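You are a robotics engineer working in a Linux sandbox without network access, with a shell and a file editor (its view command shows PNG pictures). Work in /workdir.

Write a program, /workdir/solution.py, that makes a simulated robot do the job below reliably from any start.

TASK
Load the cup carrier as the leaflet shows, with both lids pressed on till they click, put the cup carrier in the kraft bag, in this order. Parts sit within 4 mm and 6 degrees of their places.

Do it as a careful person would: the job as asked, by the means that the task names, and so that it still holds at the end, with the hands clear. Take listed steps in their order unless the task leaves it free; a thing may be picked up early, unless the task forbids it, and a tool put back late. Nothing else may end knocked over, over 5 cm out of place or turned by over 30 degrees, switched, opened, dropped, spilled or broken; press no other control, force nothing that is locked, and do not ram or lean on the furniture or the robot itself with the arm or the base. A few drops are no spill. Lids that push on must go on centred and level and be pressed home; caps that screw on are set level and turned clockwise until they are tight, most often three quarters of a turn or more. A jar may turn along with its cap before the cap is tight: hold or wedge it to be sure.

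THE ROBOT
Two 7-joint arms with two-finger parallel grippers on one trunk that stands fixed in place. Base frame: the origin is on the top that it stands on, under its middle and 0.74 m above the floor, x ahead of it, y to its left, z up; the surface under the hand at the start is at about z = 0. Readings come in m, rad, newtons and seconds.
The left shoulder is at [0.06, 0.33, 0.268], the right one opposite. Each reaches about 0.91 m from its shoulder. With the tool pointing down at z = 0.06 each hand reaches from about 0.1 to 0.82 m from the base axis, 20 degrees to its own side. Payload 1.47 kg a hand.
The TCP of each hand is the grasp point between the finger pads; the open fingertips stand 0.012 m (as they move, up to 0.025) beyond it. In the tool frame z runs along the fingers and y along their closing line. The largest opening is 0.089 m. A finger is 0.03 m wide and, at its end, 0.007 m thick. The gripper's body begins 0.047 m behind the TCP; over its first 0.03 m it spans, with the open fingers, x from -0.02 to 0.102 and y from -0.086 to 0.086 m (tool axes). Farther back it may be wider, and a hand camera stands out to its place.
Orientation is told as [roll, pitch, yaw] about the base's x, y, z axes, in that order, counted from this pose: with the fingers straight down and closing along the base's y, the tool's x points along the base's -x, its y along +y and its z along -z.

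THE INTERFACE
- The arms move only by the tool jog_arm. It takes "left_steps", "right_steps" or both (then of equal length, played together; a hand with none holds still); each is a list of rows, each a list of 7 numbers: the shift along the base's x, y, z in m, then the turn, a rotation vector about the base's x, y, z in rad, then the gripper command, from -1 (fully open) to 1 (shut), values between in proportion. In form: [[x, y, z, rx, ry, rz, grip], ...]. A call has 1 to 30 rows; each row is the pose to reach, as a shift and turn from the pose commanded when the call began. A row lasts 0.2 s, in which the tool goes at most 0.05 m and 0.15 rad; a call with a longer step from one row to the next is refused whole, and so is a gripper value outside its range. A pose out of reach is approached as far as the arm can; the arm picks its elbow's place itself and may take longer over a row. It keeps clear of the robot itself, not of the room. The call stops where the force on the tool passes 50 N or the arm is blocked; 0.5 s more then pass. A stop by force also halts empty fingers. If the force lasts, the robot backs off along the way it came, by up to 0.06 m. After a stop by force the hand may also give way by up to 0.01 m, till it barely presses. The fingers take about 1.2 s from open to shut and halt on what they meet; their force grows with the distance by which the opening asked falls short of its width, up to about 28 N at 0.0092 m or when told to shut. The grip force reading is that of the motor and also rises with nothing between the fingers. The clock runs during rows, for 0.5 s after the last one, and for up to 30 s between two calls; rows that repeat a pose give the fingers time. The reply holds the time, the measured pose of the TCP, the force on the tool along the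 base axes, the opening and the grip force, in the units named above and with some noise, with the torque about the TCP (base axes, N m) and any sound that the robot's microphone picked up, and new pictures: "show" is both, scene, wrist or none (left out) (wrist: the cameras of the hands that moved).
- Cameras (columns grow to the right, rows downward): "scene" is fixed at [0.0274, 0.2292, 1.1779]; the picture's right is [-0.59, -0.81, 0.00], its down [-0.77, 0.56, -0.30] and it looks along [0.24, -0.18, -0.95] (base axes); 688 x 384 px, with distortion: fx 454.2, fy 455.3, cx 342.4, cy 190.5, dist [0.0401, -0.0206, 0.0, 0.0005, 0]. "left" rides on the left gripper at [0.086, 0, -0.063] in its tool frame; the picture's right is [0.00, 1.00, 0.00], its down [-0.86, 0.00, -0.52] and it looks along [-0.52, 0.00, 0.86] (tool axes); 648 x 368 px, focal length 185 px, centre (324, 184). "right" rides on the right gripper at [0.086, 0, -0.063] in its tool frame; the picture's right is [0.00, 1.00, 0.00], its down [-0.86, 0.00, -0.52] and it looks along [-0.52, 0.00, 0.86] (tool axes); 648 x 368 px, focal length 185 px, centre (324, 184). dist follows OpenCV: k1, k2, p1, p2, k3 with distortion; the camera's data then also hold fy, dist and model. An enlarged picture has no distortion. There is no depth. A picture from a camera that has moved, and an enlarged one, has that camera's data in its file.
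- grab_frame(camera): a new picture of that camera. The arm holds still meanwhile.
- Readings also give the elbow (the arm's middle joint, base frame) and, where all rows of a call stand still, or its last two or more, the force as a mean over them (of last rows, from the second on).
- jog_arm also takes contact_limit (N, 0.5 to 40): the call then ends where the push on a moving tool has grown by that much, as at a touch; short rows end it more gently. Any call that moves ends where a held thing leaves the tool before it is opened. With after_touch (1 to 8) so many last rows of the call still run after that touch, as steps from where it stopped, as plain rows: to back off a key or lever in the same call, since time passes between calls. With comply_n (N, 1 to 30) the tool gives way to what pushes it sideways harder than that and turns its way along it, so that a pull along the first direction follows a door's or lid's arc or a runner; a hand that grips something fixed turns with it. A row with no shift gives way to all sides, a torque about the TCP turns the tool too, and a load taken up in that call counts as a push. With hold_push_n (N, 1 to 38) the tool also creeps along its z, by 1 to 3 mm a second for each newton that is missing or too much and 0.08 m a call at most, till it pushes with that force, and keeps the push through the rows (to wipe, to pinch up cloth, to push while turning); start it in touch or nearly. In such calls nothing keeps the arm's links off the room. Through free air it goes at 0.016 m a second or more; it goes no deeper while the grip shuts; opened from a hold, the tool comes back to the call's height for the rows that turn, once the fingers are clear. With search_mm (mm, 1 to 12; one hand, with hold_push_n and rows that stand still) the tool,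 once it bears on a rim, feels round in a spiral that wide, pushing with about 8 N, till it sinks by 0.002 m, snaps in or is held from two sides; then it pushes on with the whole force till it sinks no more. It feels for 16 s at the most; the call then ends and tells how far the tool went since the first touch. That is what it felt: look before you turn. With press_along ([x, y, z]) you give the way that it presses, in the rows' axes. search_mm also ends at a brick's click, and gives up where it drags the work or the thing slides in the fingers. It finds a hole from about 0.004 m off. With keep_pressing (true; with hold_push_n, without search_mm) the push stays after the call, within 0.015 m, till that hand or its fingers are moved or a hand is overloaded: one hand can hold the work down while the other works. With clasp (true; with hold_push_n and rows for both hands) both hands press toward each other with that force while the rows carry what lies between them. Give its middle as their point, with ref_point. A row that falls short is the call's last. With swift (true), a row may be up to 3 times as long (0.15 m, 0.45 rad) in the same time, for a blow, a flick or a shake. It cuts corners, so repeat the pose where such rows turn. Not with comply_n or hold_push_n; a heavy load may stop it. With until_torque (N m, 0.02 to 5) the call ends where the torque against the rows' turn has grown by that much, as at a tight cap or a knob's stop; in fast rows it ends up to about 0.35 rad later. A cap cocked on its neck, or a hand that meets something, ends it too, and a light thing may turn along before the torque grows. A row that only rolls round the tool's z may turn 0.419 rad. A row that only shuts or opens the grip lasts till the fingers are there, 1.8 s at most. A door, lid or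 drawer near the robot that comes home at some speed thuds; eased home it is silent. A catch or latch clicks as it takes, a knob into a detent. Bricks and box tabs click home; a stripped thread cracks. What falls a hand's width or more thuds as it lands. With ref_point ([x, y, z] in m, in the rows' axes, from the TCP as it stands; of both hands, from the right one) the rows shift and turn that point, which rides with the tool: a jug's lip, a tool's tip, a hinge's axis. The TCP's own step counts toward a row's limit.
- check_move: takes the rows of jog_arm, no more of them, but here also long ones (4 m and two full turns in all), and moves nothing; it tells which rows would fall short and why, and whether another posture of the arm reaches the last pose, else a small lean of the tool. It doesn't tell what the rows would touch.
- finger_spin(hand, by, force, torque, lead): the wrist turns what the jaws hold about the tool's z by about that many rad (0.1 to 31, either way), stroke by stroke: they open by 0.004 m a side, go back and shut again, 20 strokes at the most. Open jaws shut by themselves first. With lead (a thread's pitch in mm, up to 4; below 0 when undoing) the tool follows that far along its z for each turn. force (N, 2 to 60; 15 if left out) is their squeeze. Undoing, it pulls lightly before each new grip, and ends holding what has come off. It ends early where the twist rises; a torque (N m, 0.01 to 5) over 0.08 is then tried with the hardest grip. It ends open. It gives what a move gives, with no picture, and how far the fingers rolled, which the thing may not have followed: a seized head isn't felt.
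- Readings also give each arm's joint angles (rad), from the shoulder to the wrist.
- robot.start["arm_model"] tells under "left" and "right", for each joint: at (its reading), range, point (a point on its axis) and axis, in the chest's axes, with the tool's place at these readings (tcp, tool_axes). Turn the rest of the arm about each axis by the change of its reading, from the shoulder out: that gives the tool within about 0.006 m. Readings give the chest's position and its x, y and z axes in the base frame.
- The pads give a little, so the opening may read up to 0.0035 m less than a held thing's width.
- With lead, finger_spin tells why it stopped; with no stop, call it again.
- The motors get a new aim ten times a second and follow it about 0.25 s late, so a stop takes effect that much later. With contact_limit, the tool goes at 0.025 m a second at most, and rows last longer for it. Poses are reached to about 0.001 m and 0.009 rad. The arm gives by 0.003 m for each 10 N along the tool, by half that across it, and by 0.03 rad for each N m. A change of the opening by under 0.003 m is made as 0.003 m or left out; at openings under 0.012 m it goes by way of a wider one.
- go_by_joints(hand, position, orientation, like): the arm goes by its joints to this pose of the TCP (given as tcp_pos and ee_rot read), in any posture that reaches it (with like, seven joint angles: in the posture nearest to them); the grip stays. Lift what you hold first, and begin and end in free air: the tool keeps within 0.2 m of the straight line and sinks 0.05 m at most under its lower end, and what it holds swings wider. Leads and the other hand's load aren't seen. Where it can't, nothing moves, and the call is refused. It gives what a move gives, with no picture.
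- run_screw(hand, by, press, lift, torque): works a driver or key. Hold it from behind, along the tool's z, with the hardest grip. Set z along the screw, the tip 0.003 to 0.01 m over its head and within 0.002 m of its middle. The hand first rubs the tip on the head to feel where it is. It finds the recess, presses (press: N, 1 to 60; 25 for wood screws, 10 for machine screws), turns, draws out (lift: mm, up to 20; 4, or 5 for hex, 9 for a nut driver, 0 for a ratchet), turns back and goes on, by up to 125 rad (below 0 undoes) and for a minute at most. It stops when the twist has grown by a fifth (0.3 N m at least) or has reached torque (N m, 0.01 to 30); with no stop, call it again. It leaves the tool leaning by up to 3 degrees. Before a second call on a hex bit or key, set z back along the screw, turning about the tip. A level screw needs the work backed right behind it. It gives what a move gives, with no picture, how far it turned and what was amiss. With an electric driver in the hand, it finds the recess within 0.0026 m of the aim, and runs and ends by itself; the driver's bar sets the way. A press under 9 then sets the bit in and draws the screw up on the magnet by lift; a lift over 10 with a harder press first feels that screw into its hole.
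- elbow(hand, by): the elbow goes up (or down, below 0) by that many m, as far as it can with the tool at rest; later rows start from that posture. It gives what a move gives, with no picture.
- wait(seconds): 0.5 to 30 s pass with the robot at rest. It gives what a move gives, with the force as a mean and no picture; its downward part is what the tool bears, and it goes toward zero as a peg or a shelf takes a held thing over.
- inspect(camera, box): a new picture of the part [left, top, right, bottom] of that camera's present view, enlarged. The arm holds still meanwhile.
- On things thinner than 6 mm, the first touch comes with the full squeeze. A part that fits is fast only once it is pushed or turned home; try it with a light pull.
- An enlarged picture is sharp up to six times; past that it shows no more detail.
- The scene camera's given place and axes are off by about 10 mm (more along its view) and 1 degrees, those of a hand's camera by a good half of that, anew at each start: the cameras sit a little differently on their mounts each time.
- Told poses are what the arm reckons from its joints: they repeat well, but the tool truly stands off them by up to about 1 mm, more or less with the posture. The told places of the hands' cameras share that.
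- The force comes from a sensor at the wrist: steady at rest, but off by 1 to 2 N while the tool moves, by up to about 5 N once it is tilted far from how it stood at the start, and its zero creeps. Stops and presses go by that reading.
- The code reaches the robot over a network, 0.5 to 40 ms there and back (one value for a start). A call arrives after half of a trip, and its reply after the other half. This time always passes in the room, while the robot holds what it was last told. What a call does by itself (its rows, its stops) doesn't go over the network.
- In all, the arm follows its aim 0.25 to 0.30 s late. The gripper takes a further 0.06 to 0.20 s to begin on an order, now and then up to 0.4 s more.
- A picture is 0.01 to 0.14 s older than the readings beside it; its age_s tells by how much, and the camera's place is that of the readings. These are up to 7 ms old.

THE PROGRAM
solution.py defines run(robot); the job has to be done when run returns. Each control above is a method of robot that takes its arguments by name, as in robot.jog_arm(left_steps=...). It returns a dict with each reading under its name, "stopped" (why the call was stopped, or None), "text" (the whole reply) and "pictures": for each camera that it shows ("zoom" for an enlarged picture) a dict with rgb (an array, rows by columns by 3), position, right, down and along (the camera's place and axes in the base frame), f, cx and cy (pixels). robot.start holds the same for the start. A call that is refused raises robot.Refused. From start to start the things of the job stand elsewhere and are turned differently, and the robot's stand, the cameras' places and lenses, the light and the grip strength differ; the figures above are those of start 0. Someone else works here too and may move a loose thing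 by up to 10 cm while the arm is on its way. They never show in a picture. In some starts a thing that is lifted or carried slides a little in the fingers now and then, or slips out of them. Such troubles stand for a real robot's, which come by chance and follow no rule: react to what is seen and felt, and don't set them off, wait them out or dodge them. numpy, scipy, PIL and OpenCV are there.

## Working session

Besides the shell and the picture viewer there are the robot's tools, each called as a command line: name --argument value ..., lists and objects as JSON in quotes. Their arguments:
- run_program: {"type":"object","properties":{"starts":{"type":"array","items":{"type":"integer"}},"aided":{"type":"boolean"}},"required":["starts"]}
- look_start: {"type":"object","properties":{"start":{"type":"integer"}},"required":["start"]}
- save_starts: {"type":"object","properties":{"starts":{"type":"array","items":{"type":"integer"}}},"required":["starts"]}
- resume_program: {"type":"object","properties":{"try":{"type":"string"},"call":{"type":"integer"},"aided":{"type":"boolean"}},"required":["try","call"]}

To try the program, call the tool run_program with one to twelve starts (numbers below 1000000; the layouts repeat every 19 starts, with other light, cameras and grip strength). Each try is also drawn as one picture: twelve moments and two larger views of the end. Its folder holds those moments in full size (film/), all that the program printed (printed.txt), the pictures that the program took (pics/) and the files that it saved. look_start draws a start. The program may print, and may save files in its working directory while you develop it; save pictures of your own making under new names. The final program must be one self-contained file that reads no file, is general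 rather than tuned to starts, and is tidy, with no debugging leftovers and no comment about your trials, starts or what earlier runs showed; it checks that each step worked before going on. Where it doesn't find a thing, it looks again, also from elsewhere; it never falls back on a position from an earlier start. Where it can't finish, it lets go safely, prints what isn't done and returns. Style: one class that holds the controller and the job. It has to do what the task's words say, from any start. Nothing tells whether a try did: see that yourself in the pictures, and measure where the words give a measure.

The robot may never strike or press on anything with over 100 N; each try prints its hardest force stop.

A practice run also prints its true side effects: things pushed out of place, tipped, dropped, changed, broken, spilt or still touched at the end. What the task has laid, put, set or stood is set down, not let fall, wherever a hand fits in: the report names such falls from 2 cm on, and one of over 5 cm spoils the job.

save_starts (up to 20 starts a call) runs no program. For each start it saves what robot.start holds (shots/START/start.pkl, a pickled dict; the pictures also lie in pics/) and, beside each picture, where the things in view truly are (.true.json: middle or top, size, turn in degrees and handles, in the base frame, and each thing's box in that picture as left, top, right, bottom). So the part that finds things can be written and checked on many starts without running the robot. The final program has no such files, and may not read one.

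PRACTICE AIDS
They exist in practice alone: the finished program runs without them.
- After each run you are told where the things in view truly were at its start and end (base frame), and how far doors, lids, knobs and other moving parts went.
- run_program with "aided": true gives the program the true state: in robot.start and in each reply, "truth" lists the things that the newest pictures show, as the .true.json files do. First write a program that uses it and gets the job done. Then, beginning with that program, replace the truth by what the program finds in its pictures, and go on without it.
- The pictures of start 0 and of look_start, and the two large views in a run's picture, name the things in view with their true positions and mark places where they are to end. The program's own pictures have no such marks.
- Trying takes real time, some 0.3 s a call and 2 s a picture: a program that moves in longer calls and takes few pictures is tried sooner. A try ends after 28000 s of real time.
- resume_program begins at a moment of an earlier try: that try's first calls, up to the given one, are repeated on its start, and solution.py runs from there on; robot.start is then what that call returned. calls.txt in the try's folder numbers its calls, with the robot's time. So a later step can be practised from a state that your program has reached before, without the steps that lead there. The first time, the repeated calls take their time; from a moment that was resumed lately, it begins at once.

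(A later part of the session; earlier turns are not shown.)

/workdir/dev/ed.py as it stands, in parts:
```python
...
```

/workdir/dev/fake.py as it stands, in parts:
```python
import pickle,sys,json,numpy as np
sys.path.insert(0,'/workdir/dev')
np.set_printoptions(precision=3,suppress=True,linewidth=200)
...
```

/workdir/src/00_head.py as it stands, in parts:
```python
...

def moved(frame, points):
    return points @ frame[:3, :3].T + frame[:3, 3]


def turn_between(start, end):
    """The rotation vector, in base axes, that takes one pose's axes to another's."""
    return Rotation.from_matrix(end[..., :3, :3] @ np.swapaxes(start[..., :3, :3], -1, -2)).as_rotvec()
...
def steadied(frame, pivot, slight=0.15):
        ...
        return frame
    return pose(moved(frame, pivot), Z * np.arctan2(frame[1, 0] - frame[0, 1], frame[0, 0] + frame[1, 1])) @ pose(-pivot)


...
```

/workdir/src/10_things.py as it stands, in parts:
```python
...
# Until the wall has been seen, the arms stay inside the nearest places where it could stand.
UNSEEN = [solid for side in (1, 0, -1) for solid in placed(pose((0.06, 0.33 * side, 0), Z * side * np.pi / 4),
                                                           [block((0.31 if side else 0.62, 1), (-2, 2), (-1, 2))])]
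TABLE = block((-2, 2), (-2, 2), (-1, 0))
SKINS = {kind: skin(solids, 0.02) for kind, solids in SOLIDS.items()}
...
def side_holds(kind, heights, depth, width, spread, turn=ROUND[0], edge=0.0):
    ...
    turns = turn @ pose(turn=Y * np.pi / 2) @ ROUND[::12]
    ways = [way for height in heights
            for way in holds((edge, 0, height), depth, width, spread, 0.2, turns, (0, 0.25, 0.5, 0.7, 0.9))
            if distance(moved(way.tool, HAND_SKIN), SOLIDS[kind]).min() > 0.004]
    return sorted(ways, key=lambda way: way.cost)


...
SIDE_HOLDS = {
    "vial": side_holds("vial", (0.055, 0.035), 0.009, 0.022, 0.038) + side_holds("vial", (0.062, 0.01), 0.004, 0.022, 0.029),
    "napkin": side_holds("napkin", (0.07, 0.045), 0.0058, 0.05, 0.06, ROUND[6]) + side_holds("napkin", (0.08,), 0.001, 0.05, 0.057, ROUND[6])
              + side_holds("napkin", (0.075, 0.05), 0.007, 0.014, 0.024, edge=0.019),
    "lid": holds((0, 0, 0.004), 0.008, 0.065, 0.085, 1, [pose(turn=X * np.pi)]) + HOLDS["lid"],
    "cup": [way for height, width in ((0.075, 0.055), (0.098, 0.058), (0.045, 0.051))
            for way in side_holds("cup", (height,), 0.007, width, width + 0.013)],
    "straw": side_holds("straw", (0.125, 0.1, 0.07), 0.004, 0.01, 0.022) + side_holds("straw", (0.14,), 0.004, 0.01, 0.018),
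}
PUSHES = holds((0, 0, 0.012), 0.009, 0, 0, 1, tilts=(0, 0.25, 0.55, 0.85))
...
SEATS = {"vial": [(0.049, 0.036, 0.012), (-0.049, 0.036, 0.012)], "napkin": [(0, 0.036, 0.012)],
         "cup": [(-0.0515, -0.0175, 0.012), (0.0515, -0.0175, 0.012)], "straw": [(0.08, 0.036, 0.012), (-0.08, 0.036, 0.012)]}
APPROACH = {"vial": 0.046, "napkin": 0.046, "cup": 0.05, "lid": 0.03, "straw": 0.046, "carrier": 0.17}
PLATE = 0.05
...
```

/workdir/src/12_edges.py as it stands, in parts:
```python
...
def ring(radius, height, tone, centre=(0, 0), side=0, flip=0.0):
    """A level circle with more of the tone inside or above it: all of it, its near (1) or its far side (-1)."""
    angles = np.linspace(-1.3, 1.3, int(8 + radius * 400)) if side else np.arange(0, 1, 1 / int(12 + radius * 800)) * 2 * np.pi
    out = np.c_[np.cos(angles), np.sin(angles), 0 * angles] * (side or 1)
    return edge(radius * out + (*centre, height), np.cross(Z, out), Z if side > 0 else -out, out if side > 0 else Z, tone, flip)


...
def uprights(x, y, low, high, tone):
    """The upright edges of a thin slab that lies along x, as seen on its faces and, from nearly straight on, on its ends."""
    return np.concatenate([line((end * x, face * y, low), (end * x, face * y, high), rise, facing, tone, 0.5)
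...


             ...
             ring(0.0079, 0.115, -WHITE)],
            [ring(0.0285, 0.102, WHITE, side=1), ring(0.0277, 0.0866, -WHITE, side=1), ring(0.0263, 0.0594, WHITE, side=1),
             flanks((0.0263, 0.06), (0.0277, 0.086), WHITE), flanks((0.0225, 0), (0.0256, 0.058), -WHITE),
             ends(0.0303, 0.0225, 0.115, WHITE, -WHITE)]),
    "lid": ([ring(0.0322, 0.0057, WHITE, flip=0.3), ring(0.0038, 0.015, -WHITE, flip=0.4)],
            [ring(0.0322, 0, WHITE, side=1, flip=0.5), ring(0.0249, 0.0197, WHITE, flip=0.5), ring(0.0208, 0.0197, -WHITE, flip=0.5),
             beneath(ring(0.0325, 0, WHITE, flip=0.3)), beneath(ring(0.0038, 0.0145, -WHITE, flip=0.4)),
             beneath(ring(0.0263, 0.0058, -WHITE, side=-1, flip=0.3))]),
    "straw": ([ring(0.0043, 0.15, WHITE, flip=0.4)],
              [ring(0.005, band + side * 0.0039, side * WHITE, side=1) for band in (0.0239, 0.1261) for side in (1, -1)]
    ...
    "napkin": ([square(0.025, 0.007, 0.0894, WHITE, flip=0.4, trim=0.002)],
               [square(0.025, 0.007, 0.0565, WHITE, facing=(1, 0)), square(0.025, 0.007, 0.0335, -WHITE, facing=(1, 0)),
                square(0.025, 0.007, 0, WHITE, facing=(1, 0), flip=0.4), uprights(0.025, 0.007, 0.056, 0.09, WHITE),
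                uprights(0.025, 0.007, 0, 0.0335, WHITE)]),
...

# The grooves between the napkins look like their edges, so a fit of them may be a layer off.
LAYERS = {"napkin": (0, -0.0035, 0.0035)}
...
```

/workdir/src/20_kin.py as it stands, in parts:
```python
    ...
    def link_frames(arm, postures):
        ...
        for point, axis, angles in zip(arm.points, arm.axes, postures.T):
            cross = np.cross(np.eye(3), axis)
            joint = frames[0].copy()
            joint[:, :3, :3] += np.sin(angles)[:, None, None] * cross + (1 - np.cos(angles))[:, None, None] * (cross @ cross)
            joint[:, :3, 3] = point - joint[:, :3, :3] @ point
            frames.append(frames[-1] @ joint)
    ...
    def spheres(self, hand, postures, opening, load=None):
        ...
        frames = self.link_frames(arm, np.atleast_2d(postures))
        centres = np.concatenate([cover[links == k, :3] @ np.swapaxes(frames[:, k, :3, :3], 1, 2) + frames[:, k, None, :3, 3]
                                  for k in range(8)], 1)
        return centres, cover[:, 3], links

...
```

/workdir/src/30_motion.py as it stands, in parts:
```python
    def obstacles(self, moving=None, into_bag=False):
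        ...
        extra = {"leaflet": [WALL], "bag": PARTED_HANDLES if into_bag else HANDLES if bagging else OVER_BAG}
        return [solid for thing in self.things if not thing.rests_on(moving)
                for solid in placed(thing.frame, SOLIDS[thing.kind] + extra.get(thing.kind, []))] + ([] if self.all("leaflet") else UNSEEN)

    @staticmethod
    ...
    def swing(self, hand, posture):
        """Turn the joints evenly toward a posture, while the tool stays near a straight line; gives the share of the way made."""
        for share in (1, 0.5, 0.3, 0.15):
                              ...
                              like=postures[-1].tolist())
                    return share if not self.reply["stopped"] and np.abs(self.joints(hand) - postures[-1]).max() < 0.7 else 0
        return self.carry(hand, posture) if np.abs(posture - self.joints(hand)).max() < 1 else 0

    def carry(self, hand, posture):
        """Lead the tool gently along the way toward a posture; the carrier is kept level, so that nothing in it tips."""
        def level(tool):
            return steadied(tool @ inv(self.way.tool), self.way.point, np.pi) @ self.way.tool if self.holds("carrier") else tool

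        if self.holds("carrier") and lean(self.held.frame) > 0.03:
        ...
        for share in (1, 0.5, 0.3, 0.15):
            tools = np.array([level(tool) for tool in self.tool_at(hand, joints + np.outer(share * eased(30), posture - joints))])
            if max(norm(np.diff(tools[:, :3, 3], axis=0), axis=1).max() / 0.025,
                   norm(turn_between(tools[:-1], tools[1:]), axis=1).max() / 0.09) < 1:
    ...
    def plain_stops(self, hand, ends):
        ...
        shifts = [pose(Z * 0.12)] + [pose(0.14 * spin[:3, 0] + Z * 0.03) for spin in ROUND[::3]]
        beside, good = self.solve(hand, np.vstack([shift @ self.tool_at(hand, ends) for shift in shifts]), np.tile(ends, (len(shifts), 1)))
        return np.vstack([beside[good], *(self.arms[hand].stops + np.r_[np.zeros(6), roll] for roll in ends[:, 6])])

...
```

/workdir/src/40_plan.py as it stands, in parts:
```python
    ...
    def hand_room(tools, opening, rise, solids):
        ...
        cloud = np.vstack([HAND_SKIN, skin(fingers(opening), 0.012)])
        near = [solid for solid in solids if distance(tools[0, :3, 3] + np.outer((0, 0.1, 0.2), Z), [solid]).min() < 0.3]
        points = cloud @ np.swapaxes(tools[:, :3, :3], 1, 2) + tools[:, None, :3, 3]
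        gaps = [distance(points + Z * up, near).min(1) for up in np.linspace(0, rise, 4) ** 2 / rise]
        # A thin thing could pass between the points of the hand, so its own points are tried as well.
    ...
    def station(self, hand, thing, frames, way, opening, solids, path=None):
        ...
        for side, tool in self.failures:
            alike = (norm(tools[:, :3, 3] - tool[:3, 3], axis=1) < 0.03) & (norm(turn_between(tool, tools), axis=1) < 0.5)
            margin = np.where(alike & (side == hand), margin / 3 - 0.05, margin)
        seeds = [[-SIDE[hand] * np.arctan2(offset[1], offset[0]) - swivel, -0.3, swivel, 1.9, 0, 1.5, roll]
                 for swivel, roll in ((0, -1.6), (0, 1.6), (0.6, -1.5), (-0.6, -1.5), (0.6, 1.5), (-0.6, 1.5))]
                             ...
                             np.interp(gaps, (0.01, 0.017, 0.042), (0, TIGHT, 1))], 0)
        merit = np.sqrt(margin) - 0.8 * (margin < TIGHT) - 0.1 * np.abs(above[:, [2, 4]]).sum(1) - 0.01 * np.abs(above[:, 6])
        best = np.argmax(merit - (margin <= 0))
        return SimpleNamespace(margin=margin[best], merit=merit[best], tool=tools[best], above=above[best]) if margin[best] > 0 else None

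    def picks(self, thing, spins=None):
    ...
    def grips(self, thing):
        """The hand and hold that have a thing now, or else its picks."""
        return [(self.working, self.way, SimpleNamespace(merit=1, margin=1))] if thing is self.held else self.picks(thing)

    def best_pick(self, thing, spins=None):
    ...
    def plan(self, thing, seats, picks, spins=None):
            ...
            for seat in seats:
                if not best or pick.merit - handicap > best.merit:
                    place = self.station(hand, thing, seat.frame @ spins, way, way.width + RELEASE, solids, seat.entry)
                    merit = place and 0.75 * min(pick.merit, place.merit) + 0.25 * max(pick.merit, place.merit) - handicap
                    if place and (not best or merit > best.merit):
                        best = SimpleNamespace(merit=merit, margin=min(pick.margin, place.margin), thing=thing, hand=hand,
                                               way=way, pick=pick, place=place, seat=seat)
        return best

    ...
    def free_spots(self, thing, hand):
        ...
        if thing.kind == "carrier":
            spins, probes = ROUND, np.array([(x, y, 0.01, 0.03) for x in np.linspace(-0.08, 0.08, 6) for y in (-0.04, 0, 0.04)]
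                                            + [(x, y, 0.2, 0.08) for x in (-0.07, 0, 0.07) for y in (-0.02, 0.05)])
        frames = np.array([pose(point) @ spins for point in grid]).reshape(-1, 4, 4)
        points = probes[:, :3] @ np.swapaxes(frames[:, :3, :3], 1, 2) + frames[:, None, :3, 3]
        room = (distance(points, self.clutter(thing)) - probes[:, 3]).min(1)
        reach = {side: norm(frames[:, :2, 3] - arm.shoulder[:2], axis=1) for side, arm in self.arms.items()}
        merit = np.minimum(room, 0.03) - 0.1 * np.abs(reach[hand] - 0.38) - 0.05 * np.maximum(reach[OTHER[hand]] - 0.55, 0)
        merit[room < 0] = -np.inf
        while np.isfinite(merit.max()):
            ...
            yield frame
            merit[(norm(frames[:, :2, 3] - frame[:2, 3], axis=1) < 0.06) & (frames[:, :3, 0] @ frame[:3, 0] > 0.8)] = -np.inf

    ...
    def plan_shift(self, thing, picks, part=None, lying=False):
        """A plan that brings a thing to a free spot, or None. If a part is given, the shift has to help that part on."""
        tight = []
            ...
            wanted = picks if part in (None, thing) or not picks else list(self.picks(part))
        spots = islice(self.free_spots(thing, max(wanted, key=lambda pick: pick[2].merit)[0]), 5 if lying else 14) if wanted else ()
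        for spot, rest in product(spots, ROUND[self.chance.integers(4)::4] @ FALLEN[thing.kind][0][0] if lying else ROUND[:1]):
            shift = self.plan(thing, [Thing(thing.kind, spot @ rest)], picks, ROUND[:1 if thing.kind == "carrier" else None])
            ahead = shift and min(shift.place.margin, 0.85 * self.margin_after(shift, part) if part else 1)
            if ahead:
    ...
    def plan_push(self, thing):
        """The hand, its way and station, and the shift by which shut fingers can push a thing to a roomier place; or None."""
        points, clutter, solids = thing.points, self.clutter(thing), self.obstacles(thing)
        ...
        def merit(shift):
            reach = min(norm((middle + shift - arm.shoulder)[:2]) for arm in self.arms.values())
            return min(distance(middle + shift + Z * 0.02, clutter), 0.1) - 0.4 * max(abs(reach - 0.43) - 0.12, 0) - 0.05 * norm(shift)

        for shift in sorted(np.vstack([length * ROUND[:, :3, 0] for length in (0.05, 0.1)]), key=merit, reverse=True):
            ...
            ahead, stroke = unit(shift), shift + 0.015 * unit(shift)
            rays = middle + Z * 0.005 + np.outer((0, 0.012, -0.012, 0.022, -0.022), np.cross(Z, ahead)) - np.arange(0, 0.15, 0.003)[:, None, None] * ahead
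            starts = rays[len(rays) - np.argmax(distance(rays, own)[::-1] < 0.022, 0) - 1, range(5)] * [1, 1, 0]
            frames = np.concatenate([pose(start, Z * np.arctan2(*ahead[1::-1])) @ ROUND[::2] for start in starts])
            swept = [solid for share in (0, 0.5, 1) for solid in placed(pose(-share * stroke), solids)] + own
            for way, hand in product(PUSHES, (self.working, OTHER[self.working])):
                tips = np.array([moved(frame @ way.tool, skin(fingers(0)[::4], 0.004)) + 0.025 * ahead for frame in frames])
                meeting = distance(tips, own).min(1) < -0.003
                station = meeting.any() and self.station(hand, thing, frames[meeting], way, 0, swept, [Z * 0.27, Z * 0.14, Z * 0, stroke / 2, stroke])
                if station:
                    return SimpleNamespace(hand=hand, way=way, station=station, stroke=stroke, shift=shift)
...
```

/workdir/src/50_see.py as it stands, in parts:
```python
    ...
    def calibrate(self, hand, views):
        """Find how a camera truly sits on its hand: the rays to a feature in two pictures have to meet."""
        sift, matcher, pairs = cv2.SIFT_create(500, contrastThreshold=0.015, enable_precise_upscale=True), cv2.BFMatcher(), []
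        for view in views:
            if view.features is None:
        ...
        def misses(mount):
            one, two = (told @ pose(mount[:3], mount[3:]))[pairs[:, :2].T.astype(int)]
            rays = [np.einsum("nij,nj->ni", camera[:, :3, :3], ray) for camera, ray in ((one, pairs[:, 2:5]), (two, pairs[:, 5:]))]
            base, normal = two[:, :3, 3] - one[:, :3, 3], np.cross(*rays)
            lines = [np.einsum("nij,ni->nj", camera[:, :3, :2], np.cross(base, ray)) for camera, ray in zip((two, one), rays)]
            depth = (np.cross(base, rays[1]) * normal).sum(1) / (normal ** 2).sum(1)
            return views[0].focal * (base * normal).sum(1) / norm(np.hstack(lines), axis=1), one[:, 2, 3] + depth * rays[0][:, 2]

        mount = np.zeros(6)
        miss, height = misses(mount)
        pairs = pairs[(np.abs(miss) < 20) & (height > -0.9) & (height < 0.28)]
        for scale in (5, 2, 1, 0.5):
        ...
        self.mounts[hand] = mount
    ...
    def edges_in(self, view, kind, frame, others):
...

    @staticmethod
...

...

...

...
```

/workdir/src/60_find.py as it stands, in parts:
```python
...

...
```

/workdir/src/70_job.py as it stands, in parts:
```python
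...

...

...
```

```bash
cd /workdir && cat > /tmp/wrap3.py <<'EOF'
import sys; sys.path[:0]=['/tmp','/workdir/dev']
from wrap1 import brk
from ed import rep
# head
rep('''    return pose(moved(frame, pivot), Z * np.arctan2(frame[1, 0] - frame[0, 1], frame[0, 0] + frame[1, 1])) @ pose(-pivot)
''','''    yaw = np.arctan2(frame[1, 0] - frame[0, 1], frame[0, 0] + frame[1, 1])
    return pose(moved(frame, pivot), Z * yaw) @ pose(-pivot)
''')
rep('''UNSEEN = [solid for side in (1, 0, -1) for solid in placed(pose((0.06, 0.33 * side, 0), Z * side * np.pi / 4),
                                                           [block((0.31 if side else 0.62, 1), (-2, 2), (-1, 2))])]
''','''UNSEEN = [solid for side, nearest in ((1, 0.31), (0, 0.62), (-1, 0.31))
          for solid in placed(pose((0.06, 0.33 * side, 0), Z * side * np.pi / 4),
                              [block((nearest, 1), (-2, 2), (-1, 2))])]
''')
rep('''    ways = [way for height in heights
            for way in holds((edge, 0, height), depth, width, spread, 0.2, turns, (0, 0.25, 0.5, 0.7, 0.9))
''','''    ways = [way for height in heights
            for way in holds((edge, 0, height), depth, width, spread, 0.2, turns, (0, 0.25, 0.5, 0.7, 0.9))
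''')
rep('''    "vial": side_holds("vial", (0.055, 0.035), 0.009, 0.022, 0.038) + side_holds("vial", (0.062, 0.01), 0.004, 0.022, 0.029),
    "napkin": side_holds("napkin", (0.07, 0.045), 0.0058, 0.05, 0.06, ROUND[6]) + side_holds("napkin", (0.08,), 0.001, 0.05, 0.057, ROUND[6])
''','''    "vial": side_holds("vial", (0.055, 0.035), 0.009, 0.022, 0.038)
            + side_holds("vial", (0.062, 0.01), 0.004, 0.022, 0.029),
    "napkin": side_holds("napkin", (0.07, 0.045), 0.0058, 0.05, 0.06, ROUND[6])
              + side_holds("napkin", (0.08,), 0.001, 0.05, 0.057, ROUND[6])
''')
rep('''0.004, 0.01, 0.022) + side_holds("straw", (0.14,)''','''0.004, 0.01, 0.022)
             + side_holds("straw", (0.14,)''')
rep('''         "cup": [(-0.0515, -0.0175, 0.012), (0.0515, -0.0175, 0.012)], "straw":''','''         "cup": [(-0.0515, -0.0175, 0.012), (0.0515, -0.0175, 0.012)],
         "straw":''')
# edges
rep('''    angles = np.linspace(-1.3, 1.3, int(8 + radius * 400)) if side else np.arange(0, 1, 1 / int(12 + radius * 800)) * 2 * np.pi
    out = np.c_[np.cos(angles), np.sin(angles), 0 * angles] * (side or 1)
    return edge(radius * out + (*centre, height), np.cross(Z, out), Z if side > 0 else -out, out if side > 0 else Z, tone, flip)
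''','''    if side:
        angles = np.linspace(-1.3, 1.3, int(8 + radius * 400))
    else:
        angles = np.arange(0, 1, 1 / int(12 + radius * 800)) * 2 * np.pi
    out = np.c_[np.cos(angles), np.sin(angles), 0 * angles] * (side or 1)
    rise, facing = (Z, out) if side > 0 else (-out, Z)
    return edge(radius * out + (*centre, height), np.cross(Z, out), rise, facing, tone, flip)
''')
rep('''"""The upright edges of a thin slab that lies along x, as seen on its faces and, from nearly straight on, on its ends."""''',
    '''"""The upright edges of a thin slab along x, as seen on its faces and, from nearly straight on, on its ends."""''')
rep('''            [ring(0.0285, 0.102, WHITE, side=1), ring(0.0277, 0.0866, -WHITE, side=1), ring(0.0263, 0.0594, WHITE, side=1),
             flanks((0.0263, 0.06), (0.0277, 0.086), WHITE), flanks((0.0225, 0), (0.0256, 0.058), -WHITE),
             ends(0.0303, 0.0225, 0.115, WHITE, -WHITE)]),
    "lid": ([ring(0.0322, 0.0057, WHITE, flip=0.3), ring(0.0038, 0.015, -WHITE, flip=0.4)],
            [ring(0.0322, 0, WHITE, side=1, flip=0.5), ring(0.0249, 0.0197, WHITE, flip=0.5), ring(0.0208, 0.0197, -WHITE, flip=0.5),
             beneath(ring(0.0325, 0, WHITE, flip=0.3)), beneath(ring(0.0038, 0.0145, -WHITE, flip=0.4)),
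''','''            [ring(0.0285, 0.102, WHITE, side=1), ring(0.0277, 0.0866, -WHITE, side=1),
             ring(0.0263, 0.0594, WHITE, side=1), flanks((0.0263, 0.06), (0.0277, 0.086), WHITE),
             flanks((0.0225, 0), (0.0256, 0.058), -WHITE), ends(0.0303, 0.0225, 0.115, WHITE, -WHITE)]),
    "lid": ([ring(0.0322, 0.0057, WHITE, flip=0.3), ring(0.0038, 0.015, -WHITE, flip=0.4)],
            [ring(0.0322, 0, WHITE, side=1, flip=0.5), ring(0.0249, 0.0197, WHITE, flip=0.5),
             ring(0.0208, 0.0197, -WHITE, flip=0.5), beneath(ring(0.0325, 0, WHITE, flip=0.3)),
             beneath(ring(0.0038, 0.0145, -WHITE, flip=0.4)),
''')
rep('''               [square(0.025, 0.007, 0.0565, WHITE, facing=(1, 0)), square(0.025, 0.007, 0.0335, -WHITE, facing=(1, 0)),
''','''               [square(0.025, 0.007, 0.0565, WHITE, facing=(1, 0)), square(0.025, 0.007, 0.0335, -WHITE, facing=(1, 0)),
''')
# kinematics
rep('''            cross = np.cross(np.eye(3), axis)
            joint = frames[0].copy()
            joint[:, :3, :3] += np.sin(angles)[:, None, None] * cross + (1 - np.cos(angles))[:, None, None] * (cross @ cross)
''','''            cross, angles = np.cross(np.eye(3), axis), angles[:, None, None]
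            joint = frames[0].copy()
            joint[:, :3, :3] += np.sin(angles) * cross + (1 - np.cos(angles)) * (cross @ cross)
''')
rep('''        centres = np.concatenate([cover[links == k, :3] @ np.swapaxes(frames[:, k, :3, :3], 1, 2) + frames[:, k, None, :3, 3]
                                  for k in range(8)], 1)
''','''        centres = np.concatenate([moved(frames[:, k], cover[links == k, :3]) for k in range(8)], 1)
''')
rep('''def moved(frame, points):
    return points @ frame[:3, :3].T + frame[:3, 3]
''','''def moved(frame, points):
    """Points taken out of a frame; for a stack of frames, out of each."""
    if frame.ndim > 2:
        return points @ np.swapaxes(frame[:, :3, :3], 1, 2) + frame[:, None, :3, 3]
    return points @ frame[:3, :3].T + frame[:3, 3]
''')
rep('''        points = cloud @ np.swapaxes(tools[:, :3, :3], 1, 2) + tools[:, None, :3, 3]
''','''        points = moved(tools, cloud)
''')
rep('''        points = probes[:, :3] @ np.swapaxes(frames[:, :3, :3], 1, 2) + frames[:, None, :3, 3]
        room = (distance(points, self.clutter(thing)) - probes[:, 3]).min(1)
''','''        room = (distance(moved(frames, probes[:, :3]), self.clutter(thing)) - probes[:, 3]).min(1)
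''')
# motion
rep('''        return [solid for thing in self.things if not thing.rests_on(moving)
                for solid in placed(thing.frame, SOLIDS[thing.kind] + extra.get(thing.kind, []))] + ([] if self.all("leaflet") else UNSEEN)
''','''        solids = [solid for thing in self.things if not thing.rests_on(moving)
                  for solid in thing.solids + placed(thing.frame, extra.get(thing.kind, []))]
        return solids if self.all("leaflet") else solids + UNSEEN
''')
rep('''"""Turn the joints evenly toward a posture, while the tool stays near a straight line; gives the share of the way made."""''',
    '''"""Turn the joints evenly toward a posture while the tool stays near a straight line; gives the share made."""''')
rep('''                    return share if not self.reply["stopped"] and np.abs(self.joints(hand) - postures[-1]).max() < 0.7 else 0
''','''                    astray = self.reply["stopped"] or np.abs(self.joints(hand) - postures[-1]).max() >= 0.7
                    return 0 if astray else share
''')
rep('''"""Lead the tool gently along the way toward a posture; the carrier is kept level, so that nothing in it tips."""''',
    '''"""Lead the tool gently toward a posture; the carrier is kept level, so that nothing in it tips."""''')
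rep('''            return steadied(tool @ inv(self.way.tool), self.way.point, np.pi) @ self.way.tool if self.holds("carrier") else tool
''','''            if not self.holds("carrier"):
                return tool
            return steadied(tool @ inv(self.way.tool), self.way.point, np.pi) @ self.way.tool
''')
rep('''            tools = np.array([level(tool) for tool in self.tool_at(hand, joints + np.outer(share * eased(30), posture - joints))])
''','''            postures = joints + np.outer(share * eased(30), posture - joints)
            tools = np.array([level(tool) for tool in self.tool_at(hand, postures)])
''')
rep('''        beside, good = self.solve(hand, np.vstack([shift @ self.tool_at(hand, ends) for shift in shifts]), np.tile(ends, (len(shifts), 1)))
''','''        tools = np.vstack([shift @ self.tool_at(hand, ends) for shift in shifts])
        beside, good = self.solve(hand, tools, np.tile(ends, (len(shifts), 1)))
''')
# planning
rep('''        near = [solid for solid in solids if distance(tools[0, :3, 3] + np.outer((0, 0.1, 0.2), Z), [solid]).min() < 0.3]
''','''        column = tools[0, :3, 3] + np.outer((0, 0.1, 0.2), Z)
        near = [solid for solid in solids if distance(column, [solid]).min() < 0.3]
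''')
rep('''            alike = (norm(tools[:, :3, 3] - tool[:3, 3], axis=1) < 0.03) & (norm(turn_between(tool, tools), axis=1) < 0.5)
            margin = np.where(alike & (side == hand), margin / 3 - 0.05, margin)
''','''            near = norm(tools[:, :3, 3] - tool[:3, 3], axis=1) < 0.03
            alike = norm(turn_between(tool, tools), axis=1) < 0.5
            margin = np.where(near & alike & (side == hand), margin / 3 - 0.05, margin)
''')
rep('''        merit = np.sqrt(margin) - 0.8 * (margin < TIGHT) - 0.1 * np.abs(above[:, [2, 4]]).sum(1) - 0.01 * np.abs(above[:, 6])
        best = np.argmax(merit - (margin <= 0))
        return SimpleNamespace(margin=margin[best], merit=merit[best], tool=tools[best], above=above[best]) if margin[best] > 0 else None
''','''        merit = np.sqrt(margin) - 0.8 * (margin < TIGHT) - np.abs(above) @ (0, 0, 0.1, 0, 0.1, 0, 0.01)
        best = np.argmax(merit - (margin <= 0))
        if margin[best] <= 0:
            return None
        return SimpleNamespace(margin=margin[best], merit=merit[best], tool=tools[best], above=above[best])
''')
rep('''        return [(self.working, self.way, SimpleNamespace(merit=1, margin=1))] if thing is self.held else self.picks(thing)
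''','''        if thing is self.held:
            return [(self.working, self.way, SimpleNamespace(merit=1, margin=1))]
        return self.picks(thing)
''')
rep('''                if not best or pick.merit - handicap > best.merit:
                    place = self.station(hand, thing, seat.frame @ spins, way, way.width + RELEASE, solids, seat.entry)
                    merit = place and 0.75 * min(pick.merit, place.merit) + 0.25 * max(pick.merit, place.merit) - handicap
                    if place and (not best or merit > best.merit):
                        best = SimpleNamespace(merit=merit, margin=min(pick.margin, place.margin), thing=thing, hand=hand,
                                               way=way, pick=pick, place=place, seat=seat)
''','''                if best and pick.merit - handicap <= best.merit:
                    break
                place = self.station(hand, thing, seat.frame @ spins, way, way.width + RELEASE, solids, seat.entry)
                merit = place and np.sort([pick.merit, place.merit]) @ (0.75, 0.25) - handicap
                if place and (not best or merit > best.merit):
                    best = SimpleNamespace(merit=merit, margin=min(pick.margin, place.margin), thing=thing, hand=hand,
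                                           way=way, pick=pick, place=place, seat=seat)
''')
rep('''            spins, probes = ROUND, np.array([(x, y, 0.01, 0.03) for x in np.linspace(-0.08, 0.08, 6) for y in (-0.04, 0, 0.04)]
                                            + [(x, y, 0.2, 0.08) for x in (-0.07, 0, 0.07) for y in (-0.02, 0.05)])
''','''            spins = ROUND
            probes = np.array([(x, y, 0.01, 0.03) for x in np.linspace(-0.08, 0.08, 6) for y in (-0.04, 0, 0.04)]
                              + [(x, y, 0.2, 0.08) for x in (-0.07, 0, 0.07) for y in (-0.02, 0.05)])
''')
rep('''        reach = {side: norm(frames[:, :2, 3] - arm.shoulder[:2], axis=1) for side, arm in self.arms.items()}
        merit = np.minimum(room, 0.03) - 0.1 * np.abs(reach[hand] - 0.38) - 0.05 * np.maximum(reach[OTHER[hand]] - 0.55, 0)
''','''        own, other = (spacing(frames, pose(self.arms[side].shoulder)) for side in (hand, OTHER[hand]))
        merit = np.minimum(room, 0.03) - 0.1 * np.abs(own - 0.38) - 0.05 * np.maximum(other - 0.55, 0)
''')
rep('''(norm(frames[:, :2, 3] - frame[:2, 3], axis=1) < 0.06)''','''(spacing(frames, frame) < 0.06)''')
rep('''"""A plan that brings a thing to a free spot, or None. If a part is given, the shift has to help that part on."""''',
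    '''"""A plan that brings a thing to a free spot, or None. If a part is given, the shift has to help it on."""''')
rep('''        spots = islice(self.free_spots(thing, max(wanted, key=lambda pick: pick[2].merit)[0]), 5 if lying else 14) if wanted else ()
        for spot, rest in product(spots, ROUND[self.chance.integers(4)::4] @ FALLEN[thing.kind][0][0] if lying else ROUND[:1]):
            shift = self.plan(thing, [Thing(thing.kind, spot @ rest)], picks, ROUND[:1 if thing.kind == "carrier" else None])
''','''        if not wanted:
            return None
        spots = islice(self.free_spots(thing, max(wanted, key=lambda pick: pick[2].merit)[0]), 5 if lying else 14)
        lays = ROUND[self.chance.integers(4)::4] @ FALLEN[thing.kind][0][0] if lying else ROUND[:1]
        spins = ROUND[:1] if thing.kind == "carrier" else ROUND
        for spot, lay in product(spots, lays):
            shift = self.plan(thing, [Thing(thing.kind, spot @ lay)], picks, spins)
''')
rep('''"""The hand, its way and station, and the shift by which shut fingers can push a thing to a roomier place; or None."""''',
    '''"""A plan by which shut fingers push a thing to a roomier place, or None."""''')
rep('''            return min(distance(middle + shift + Z * 0.02, clutter), 0.1) - 0.4 * max(abs(reach - 0.43) - 0.12, 0) - 0.05 * norm(shift)
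''','''            room = min(distance(middle + shift + Z * 0.02, clutter), 0.1)
            return room - 0.4 * max(abs(reach - 0.43) - 0.12, 0) - 0.05 * norm(shift)
''')
rep('''            rays = middle + Z * 0.005 + np.outer((0, 0.012, -0.012, 0.022, -0.022), np.cross(Z, ahead)) - np.arange(0, 0.15, 0.003)[:, None, None] * ahead
''','''            lanes = middle + Z * 0.005 + np.outer((0, 0.012, -0.012, 0.022, -0.022), np.cross(Z, ahead))
            rays = lanes - np.arange(0, 0.15, 0.003)[:, None, None] * ahead
''')
rep('''            for way, hand in product(PUSHES, (self.working, OTHER[self.working])):
                tips = np.array([moved(frame @ way.tool, skin(fingers(0)[::4], 0.004)) + 0.025 * ahead for frame in frames])
                meeting = distance(tips, own).min(1) < -0.003
                station = meeting.any() and self.station(hand, thing, frames[meeting], way, 0, swept, [Z * 0.27, Z * 0.14, Z * 0, stroke / 2, stroke])
''','''            path = [Z * 0.27, Z * 0.14, Z * 0, stroke / 2, stroke]
            for way, hand in product(PUSHES, (self.working, OTHER[self.working])):
                tips = moved(frames @ way.tool, skin(fingers(0)[::4], 0.004)) + 0.025 * ahead
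                meeting = distance(tips, own).min(1) < -0.003
                station = meeting.any() and self.station(hand, thing, frames[meeting], way, 0, swept, path)
''')
# seeing
rep('''        sift, matcher, pairs = cv2.SIFT_create(500, contrastThreshold=0.015, enable_precise_upscale=True), cv2.BFMatcher(), []
''','''        sift = cv2.SIFT_create(500, contrastThreshold=0.015, enable_precise_upscale=True)
        matcher, pairs = cv2.BFMatcher(), []
''')
rep('''            one, two = (told @ pose(mount[:3], mount[3:]))[pairs[:, :2].T.astype(int)]
            rays = [np.einsum("nij,nj->ni", camera[:, :3, :3], ray) for camera, ray in ((one, pairs[:, 2:5]), (two, pairs[:, 5:]))]
            base, normal = two[:, :3, 3] - one[:, :3, 3], np.cross(*rays)
            lines = [np.einsum("nij,ni->nj", camera[:, :3, :2], np.cross(base, ray)) for camera, ray in zip((two, one), rays)]
            depth = (np.cross(base, rays[1]) * normal).sum(1) / (normal ** 2).sum(1)
            return views[0].focal * (base * normal).sum(1) / norm(np.hstack(lines), axis=1), one[:, 2, 3] + depth * rays[0][:, 2]
''','''            one, two = (told @ pose(mount[:3], mount[3:]))[pairs[:, :2].T.astype(int)]
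            rays = [np.einsum("nij,nj->ni", camera[:, :3, :3], ray)
                    for camera, ray in ((one, pairs[:, 2:5]), (two, pairs[:, 5:]))]
            base, normal = two[:, :3, 3] - one[:, :3, 3], np.cross(*rays)
            lines = np.hstack([np.einsum("nij,ni->nj", camera[:, :3, :2], np.cross(base, ray))
                               for camera, ray in zip((two, one), rays)])
            depth = (np.cross(base, rays[1]) * normal).sum(1) / (normal ** 2).sum(1)
            return views[0].focal * (base * normal).sum(1) / norm(lines, axis=1), one[:, 2, 3] + depth * rays[0][:, 2]
''')
brk('mount = least_squares(lambda','loss=')
rep('''            squeezed = self.way.tool[:3, 1]
            edges["point"] -= np.outer(edges["point"] @ squeezed, squeezed) * (1 - self.way.gripped / (self.way.width + 0.001))
''','''            squeezed, squeeze = self.way.tool[:3, 1], 1 - self.way.gripped / (self.way.width + 0.001)
            edges["point"] -= np.outer(edges["point"] @ squeezed, squeezed) * squeeze
''')
rep('''        colours = np.mean([cv2.remap(view.rgb, grid + aside * along, None, cv2.INTER_LINEAR,
                                     borderMode=cv2.BORDER_REPLICATE)
                           for aside in (-1, 0, 1)], 0)
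        slope = gaussian_filter1d(np.einsum("nkc,nc->nk", colours, edges["tone"]), 1.3, order=1) * 5 / (colours.mean((1, 2))[:, None] + 15)
''','''        colours = np.mean([cv2.remap(view.rgb, grid + aside * along, None, cv2.INTER_LINEAR,
                                     borderMode=cv2.BORDER_REPLICATE) for aside in (-1, 0, 1)], 0)
        tones, level = np.einsum("nkc,nc->nk", colours, edges["tone"]), colours.mean((1, 2))[:, None] + 15
        slope = gaussian_filter1d(tones, 1.3, order=1) * 5 / level
''')
rep('''        return (offsets[1:-1][best[1]] + step * shift) * found, np.tanh(2 * middle[best]) * found, np.einsum("ni,nij->nj", across, effect)
''','''        misses, contrasts = offsets[1:-1][best[1]] + step * shift, np.tanh(2 * middle[best])
        return misses * found, contrasts * found, np.einsum("ni,nij->nj", across, effect)
''')
brk('change = np.linalg.solve(effects.T * trust','effects.T * trust @ misses')
rep('''    def fit_from(self, thing, starts, views, *settings):
        """Fit a thing from each of several (handicap, frame) and keep the best, not merely the most hidden; gives its score."""
''','''    def fit_from(self, thing, starts, views, *settings):
        """Fit a thing from each (handicap, frame) and keep the best, not merely the most hidden; gives its score."""
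''')
rep('''            fits.append((min(self.shown(thing, views), plenty) ** 0.5, self.fit(thing, views, *settings) - handicap, thing.frame))
''','''            shown = min(self.shown(thing, views), plenty)
            fits.append((shown ** 0.5, self.fit(thing, views, *settings) - handicap, thing.frame))
''')
rep('''            starts += [(0.02, upright)] + [(0.04, upright @ about(SOCKET, tip * spin[:3, 0])) for tip in (0.05, 0.09) for spin in ROUND[::2]]
''','''            starts.append((0.02, upright))
            starts += [(0.04, upright @ about(SOCKET, tip * axis)) for tip in (0.05, 0.09) for axis in ROUND[::2, :3, 0]]
''')
rep('''        effects, misses, contrasts = [], [], []
        for thing in self.things:
            for view, edges in self.sightings(thing, [view for view in views if view.hand == hand and thing.kind not in ("bag", "leaflet")]):
                points, miss, contrast, effect = self.evidence(thing.frame, [(view, edges)], 0.003)
                camera = self.camera(view)
                effects += list(-np.c_[effect @ camera[:3, :3], np.cross(points - camera[:3, 3], effect) @ camera[:3, :3]])
                misses, contrasts = misses + list(miss), contrasts + list(contrast)
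        if effects:
            self.mounts[hand] += self.settle(np.array(effects), np.array(misses), np.array(contrasts), 0.6, np.repeat([0.0003, 0.0006], 3), 0)
''','''        own, parts = [view for view in views if view.hand == hand], []
        for thing in self.things:
            for view, edges in [] if thing.kind in ("bag", "leaflet") else self.sightings(thing, own):
                points, misses, contrasts, effects = self.evidence(thing.frame, [(view, edges)], 0.003)
                axes, eye = self.camera(view)[:3, :3], self.camera(view)[:3, 3]
                parts.append((-np.c_[effects @ axes, np.cross(points - eye, effects) @ axes], misses, contrasts))
        if parts:
            self.mounts[hand] += self.settle(*map(np.concatenate, zip(*parts)), 0.6, np.repeat([0.0003, 0.0006], 3), 0)
''')
rep('''        sums, x, y = np.zeros((3, *cells), np.float32), *(corner[k] + cell * np.arange(cells[k], dtype=np.float32) for k in (0, 1))
''','''        sums, channels = np.zeros((3, *cells), np.float32), np.array([[*tone, 0], [1 / 3] * 3 + [0], [0, 0, 0, 1 / 255]])
        x, y = (corner[k] + cell * np.arange(cells[k], dtype=np.float32) for k in (0, 1))
''')
rep('''            mixed = cv2.GaussianBlur(cv2.transform(plane, np.array([[*tone, 0], [1 / 3, 1 / 3, 1 / 3, 0], [0, 0, 0, 1 / 255]])), (5, 5), 0.9)
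            mixed, level, inside = cv2.split(mixed)
''','''            mixed, level, inside = cv2.split(cv2.GaussianBlur(cv2.transform(plane, channels), (5, 5), 0.9))
''')
rep('''            rise = np.float32(camera[2, 3] - height)
            span = np.sqrt((x[:, None] - np.float32(camera[0, 3])) ** 2 + (y - np.float32(camera[1, 3])) ** 2 + rise ** 2)
            ahead = np.add.outer(mapping[2, 1] * np.arange(cells[0]), mapping[2, 0] * np.arange(cells[1])) > 0.03 - mapping[2, 2]
            weight = (cv2.erode(inside, None) > 0.999) * ahead * rise / span * np.minimum(0.35 / span, 1) ** 2
''','''            eye_x, eye_y, rise = np.float32(camera[:3, 3] - Z * height)
            span = np.sqrt((x[:, None] - eye_x) ** 2 + (y - eye_y) ** 2 + rise ** 2)
            depth = np.add.outer(mapping[2, 1] * np.arange(cells[0]), mapping[2, 0] * np.arange(cells[1]))
            seen = (cv2.erode(inside, None) > 0.999) & (depth > 0.03 - mapping[2, 2])
            weight = seen * rise / span * np.minimum(0.35 / span, 1) ** 2
''')
rep('''                  else np.concatenate(CURVES[kind][0]))
                  for rest in rests]
''' if False else '''        shapes = [turned(rest, facing_edges(kind, moved(inv(rest), Z * 0.4)) if lean(rest)
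                         else np.concatenate(CURVES[kind][0]))
                  for rest in rests]
''','''        tops = np.concatenate(CURVES[kind][0])
        shapes = [turned(rest, facing_edges(kind, moved(inv(rest), Z * 0.4)) if lean(rest) else tops) for rest in rests]
''')
rep('''            levels = [(round(point[2] / step) * step, tuple(tone)) for point, tone in zip(edges["point"], edges["tone"])]
''','''            levels = [(round(z / step) * step, tuple(tone)) for z, tone in zip(edges["point"][:, 2], edges["tone"])]
''')
rep('''            turns = 360 if lean(rest) or kind in ("carrier", "leaflet") else 180 if kind in ("stand", "bag", "napkin") else 1
            for yaw in np.radians(np.arange(0, turns, 4)):
                score, shape = np.zeros(cells, np.float32), turned(pose(turn=Z * yaw), edges)
                for (i, j), rise, level in zip(np.rint(shape["point"][:, :2] / cell).astype(int) + border, unit(shape["rise"][:, :2]), levels):
''','''            for yaw in np.radians(np.arange(0, 360 if lean(rest) else PERIODS.get(kind, 1), 4)):
                score, shape = np.zeros(cells, np.float32), turned(pose(turn=Z * yaw), edges)
                corners = np.rint(shape["point"][:, :2] / cell).astype(int) + border
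                for (i, j), rise, level in zip(corners, unit(shape["rise"][:, :2]), levels):
''')
rep('''# The grooves between the napkins''','''# The turns, in degrees, after which the things that are not round look the same again.
PERIODS = {"carrier": 360, "leaflet": 360, "stand": 180, "bag": 180, "napkin": 180}
# The grooves between the napkins''')
rep('''            peaks = np.argwhere((best == maximum_filter(best, int(max(size * (not lean(rest)), 0.02) / cell))) & (best > 0.02))
''','''            apart = 0.02 if lean(rest) else max(size, 0.02)
            peaks = np.argwhere((best == maximum_filter(best, int(apart / cell))) & (best > 0.02))
''')
rep('''"""What the views show of a kind between two corners, clear of the known things: (score, frame), the surest first."""''',
    '''"""What the views show of a kind between two corners, clear of known things: (score, frame), surest first."""''')
rep('''        for likeness, frame in sorted(self.candidates(kind, views, low, high, rests), key=lambda entry: -entry[0])[:40]:
''','''        for likeness, frame in sorted(self.candidates(kind, views, low, high, rests), key=lambda entry: -entry[0])[:40]:
''')
rep('''            sunk = np.mean(distance(moved(thing.frame, SKINS[kind]), solids) < -0.004) > 0.3 * (leeway is PROPPED)
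            apart = distance(moved(thing.frame, cores), solids).min() > 0.003 and moved(thing.frame, EDGES[kind]["point"])[:, 2].min() > -0.004
            if score > SURE and apart and not sunk and self.shown(thing, views) > 0.15:
''','''            sunk = np.mean(distance(thing.points, solids) < -0.004) > 0.3 * (leeway is PROPPED)
            apart = distance(moved(thing.frame, cores), solids).min() > 0.003
            above_table = moved(thing.frame, EDGES[kind]["point"])[:, 2].min() > -0.004
            if score > SURE and apart and above_table and not sunk and self.shown(thing, views) > 0.15:
''')
# looking
rep('''        return View(view.hand, self.robot.inspect(camera=view.hand, box=box)["pictures"]["zoom"], view.tool, view.jaws, view.body)
''','''        picture = self.robot.inspect(camera=view.hand, box=box)["pictures"]["zoom"]
        return View(view.hand, picture, view.tool, view.jaws, view.body)
''')
rep('''                stance = pose((0, 0.2 if self.held.kind == "carrier" else 0.05, headroom(self.held.kind, np.eye(4)))) @ self.way.tool
''','''                aside = 0.2 if self.holds("carrier") else 0.05
                stance = pose((0, aside, headroom(self.held.kind, np.eye(4)))) @ self.way.tool
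''')
rep('''        for more, sure in (([("left", 2), ("left", 3)], 0.42), ([("left", 4), ("right", 3), ("right", 2), ("right", 4)], SURE)):
''','''        for more, sure in (([("left", 2), ("left", 3)], 0.42),
                           ([("left", 4), ("right", 3), ("right", 2), ("right", 4)], SURE)):
''')
rep('''            if not (other.base or other.kind == "leaflet" or other is self.held or spacing(other.frame, thing.frame) > 0.3):
''','''            loose = not (other.base or other.kind == "leaflet" or other is self.held)
            if loose and spacing(other.frame, thing.frame) <= 0.3:
''')
rep('''        found = self.find(thing.kind, views, spot - radius, spot + radius, [np.eye(4)] + flat)
        if propped and radius < 0.2:
            found += [(score - 0.05, frame) for score, frame in self.find(thing.kind, views, spot - radius, spot + radius, propped, PROPPED)]
''','''        low, high = spot - radius, spot + radius
        found = self.find(thing.kind, views, low, high, [np.eye(4)] + flat)
        if propped and radius < 0.2:
            found += [(score - 0.05, frame) for score, frame in self.find(thing.kind, views, low, high, propped, PROPPED)]
''')
rep('''"""Look for a thing from all round its last place, and from farther spots if need be; tells whether it is seen."""''',
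    '''"""Look for a thing from all round its last place, then from farther spots; tells whether it is seen."""''')
rep('''        hands = [self.working] if self.held else sorted(SIDE, key=lambda side: norm(spot - self.arms[side].shoulder[:2]))
        home = self.arms[hands[0]].shoulder[:2] + (0.25, 0)
        lookouts = [(hands[0], spot + share * (home - spot), spot, radius) for share, radius in ((0, 0.15), (0.5, 0.19))]
        lookouts += sorted(((hand, np.array(far), np.array(far), 0.25) for hand in hands for far in SPOTS[hand]),
                           key=lambda lookout: norm(lookout[1] - spot))[:0 if thing.base and thing.base.kind != "stand" else None]
''','''        hands = sorted([self.working] if self.held else SIDE, key=lambda side: norm(spot - self.arms[side].shoulder[:2]))
        home = self.arms[hands[0]].shoulder[:2] + (0.25, 0)
        lookouts = [(hands[0], spot, spot, 0.15), (hands[0], (spot + home) / 2, spot, 0.19)]
        if not thing.base or thing.base.kind == "stand":
            lookouts += sorted(((hand, np.array(far), np.array(far), 0.25) for hand in hands for far in SPOTS[hand]),
                               key=lambda lookout: norm(lookout[1] - spot))
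''')
# handling
rep('''            thing.base, thing.place = (origin.base, origin.place) if near else (None, pose(thing.frame[:3, 3] * [1, 1, 0]))
''','''            below = pose(thing.frame[:3, 3] * [1, 1, 0])
            thing.base, thing.place = (origin.base, origin.place) if near else (None, below)
''')
rep('''        views = [self.close_up(view, moved(before, SKINS[thing.kind]), 20)]
''','''        views = [self.close_up(view, thing.points, 20)]
''')
rep('''        changes = product((0, 0.004, 0.008, 0.012), LAYERS.get(thing.kind, [0]), (0, -0.06, 0.06, -0.14, 0.14, -0.25, 0.25))
''','''        slides, turns = (0, 0.004, 0.008, 0.012), (0, -0.06, 0.06, -0.14, 0.14, -0.25, 0.25)
''')
rep('''                  for slide, aside, turn in changes]
        if self.fit(thing, views, 0.003, GRIPPED, axes) > 0.7 or self.fit_from(thing, starts, views, 0.003, GRIPPED, axes) > 0.22:
''','''                  for slide, aside, turn in product(slides, LAYERS.get(thing.kind, [0]), turns)]
        settings = views, 0.003, GRIPPED, axes
        if self.fit(thing, *settings) > 0.7 or self.fit_from(thing, starts, *settings) > 0.22:
''')
rep('''"""Pass the held lid, which was upside down, to the other hand in free air; the hand that ends empty is parked."""''',
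    '''"""Pass the held lid, which was upside down, to the other hand in free air; the empty hand is parked."""''')
rep('''        near = level_with(taker, lid.frame @ pose(Z * 0.12) @ way.tool) and self.glide(taker, lid.frame @ pose(Z * 0.04) @ way.tool, 0.02)
        seen = near and self.fit(lid, [self.close_up(self.look(), moved(lid.frame, SKINS["lid"]))], 0.005, PROPPED) > SURE
''','''        far, near = (lid.frame @ pose(Z * gap) @ way.tool for gap in (0.12, 0.04))
        there = level_with(taker, far) and self.glide(taker, near, 0.02)
        seen = there and self.fit(lid, [self.close_up(self.look(), lid.points)], 0.005, PROPPED) > SURE
''')
rep('''"""Let the held thing down until it bears on something; tells whether that is at this tool pose, or a slide's length above.

        A slide in the fingers feels like a touch, so a touch higher up has to come twice.
''','''"""Let the held thing down until it bears on something; tells whether that is about at this tool pose.

        A slide in the fingers feels like a touch, so a touch higher up has to come twice.
''')
rep('''"""Lower the held thing into its hole, trying a little to each side where it meets the rim; tells whether it went in."""''',
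    '''"""Lower the held thing into its hole, trying to each side where it meets the rim; tells whether it went in."""''')
rep('''        if self.locate(straw, [self.close_up(self.look_round(straw), moved(seat.frame, SKINS["straw"]), 30)], 0.004) < SURE + 0.1:
''','''        if self.locate(straw, [self.close_up(self.look_round(straw), seat.points, 30)], 0.004) < SURE + 0.1:
''')
rep('''"""Push a thing that no hand can grip to where it has more room, and raise Missing; return if there is no way."""''',
    '''"""Push a thing that no hand can grip to where it has more room and raise Missing; return if there is no way."""''')
EOF
python3 /tmp/wrap3.py; awk 'length>120 {print FILENAME":"FNR":"length":"$0}' src/[0-9]*.py
```

```text
src/12_edges.py:47:121:    return np.concatenate([edge(np.c_[0 * radius, side * radius, height], (0, side * slope, 1), -side * Y, 0, tone, flip)
src/50_see.py:156:121:            starts += [(0.04, upright @ about(SOCKET, tip * axis)) for tip in (0.05, 0.09) for axis in ROUND[::2, :3, 0]]
src/50_see.py:174:121:        sums, channels = np.zeros((3, *cells), np.float32), np.array([[*tone, 0], [1 / 3] * 3 + [0], [0, 0, 0, 1 / 255]])
src/60_find.py:166:122:            found += [(score - 0.05, frame) for score, frame in self.find(thing.kind, views, low, high, propped, PROPPED)]
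src/60_find.py:173:121:        hands = sorted([self.working] if self.held else SIDE, key=lambda side: norm(spot - self.arms[side].shoulder[:2]))
src/70_job.py:261:123:                   and norm(moved(thing.place, middle) - moved(seat.place, middle)) < leeway for seat in self.seats(thing))
src/70_job.py:297:121:                if not self.find_again(thing) and not thing.base and (thing is part or thing.kind in ("carrier", "bag")):
```

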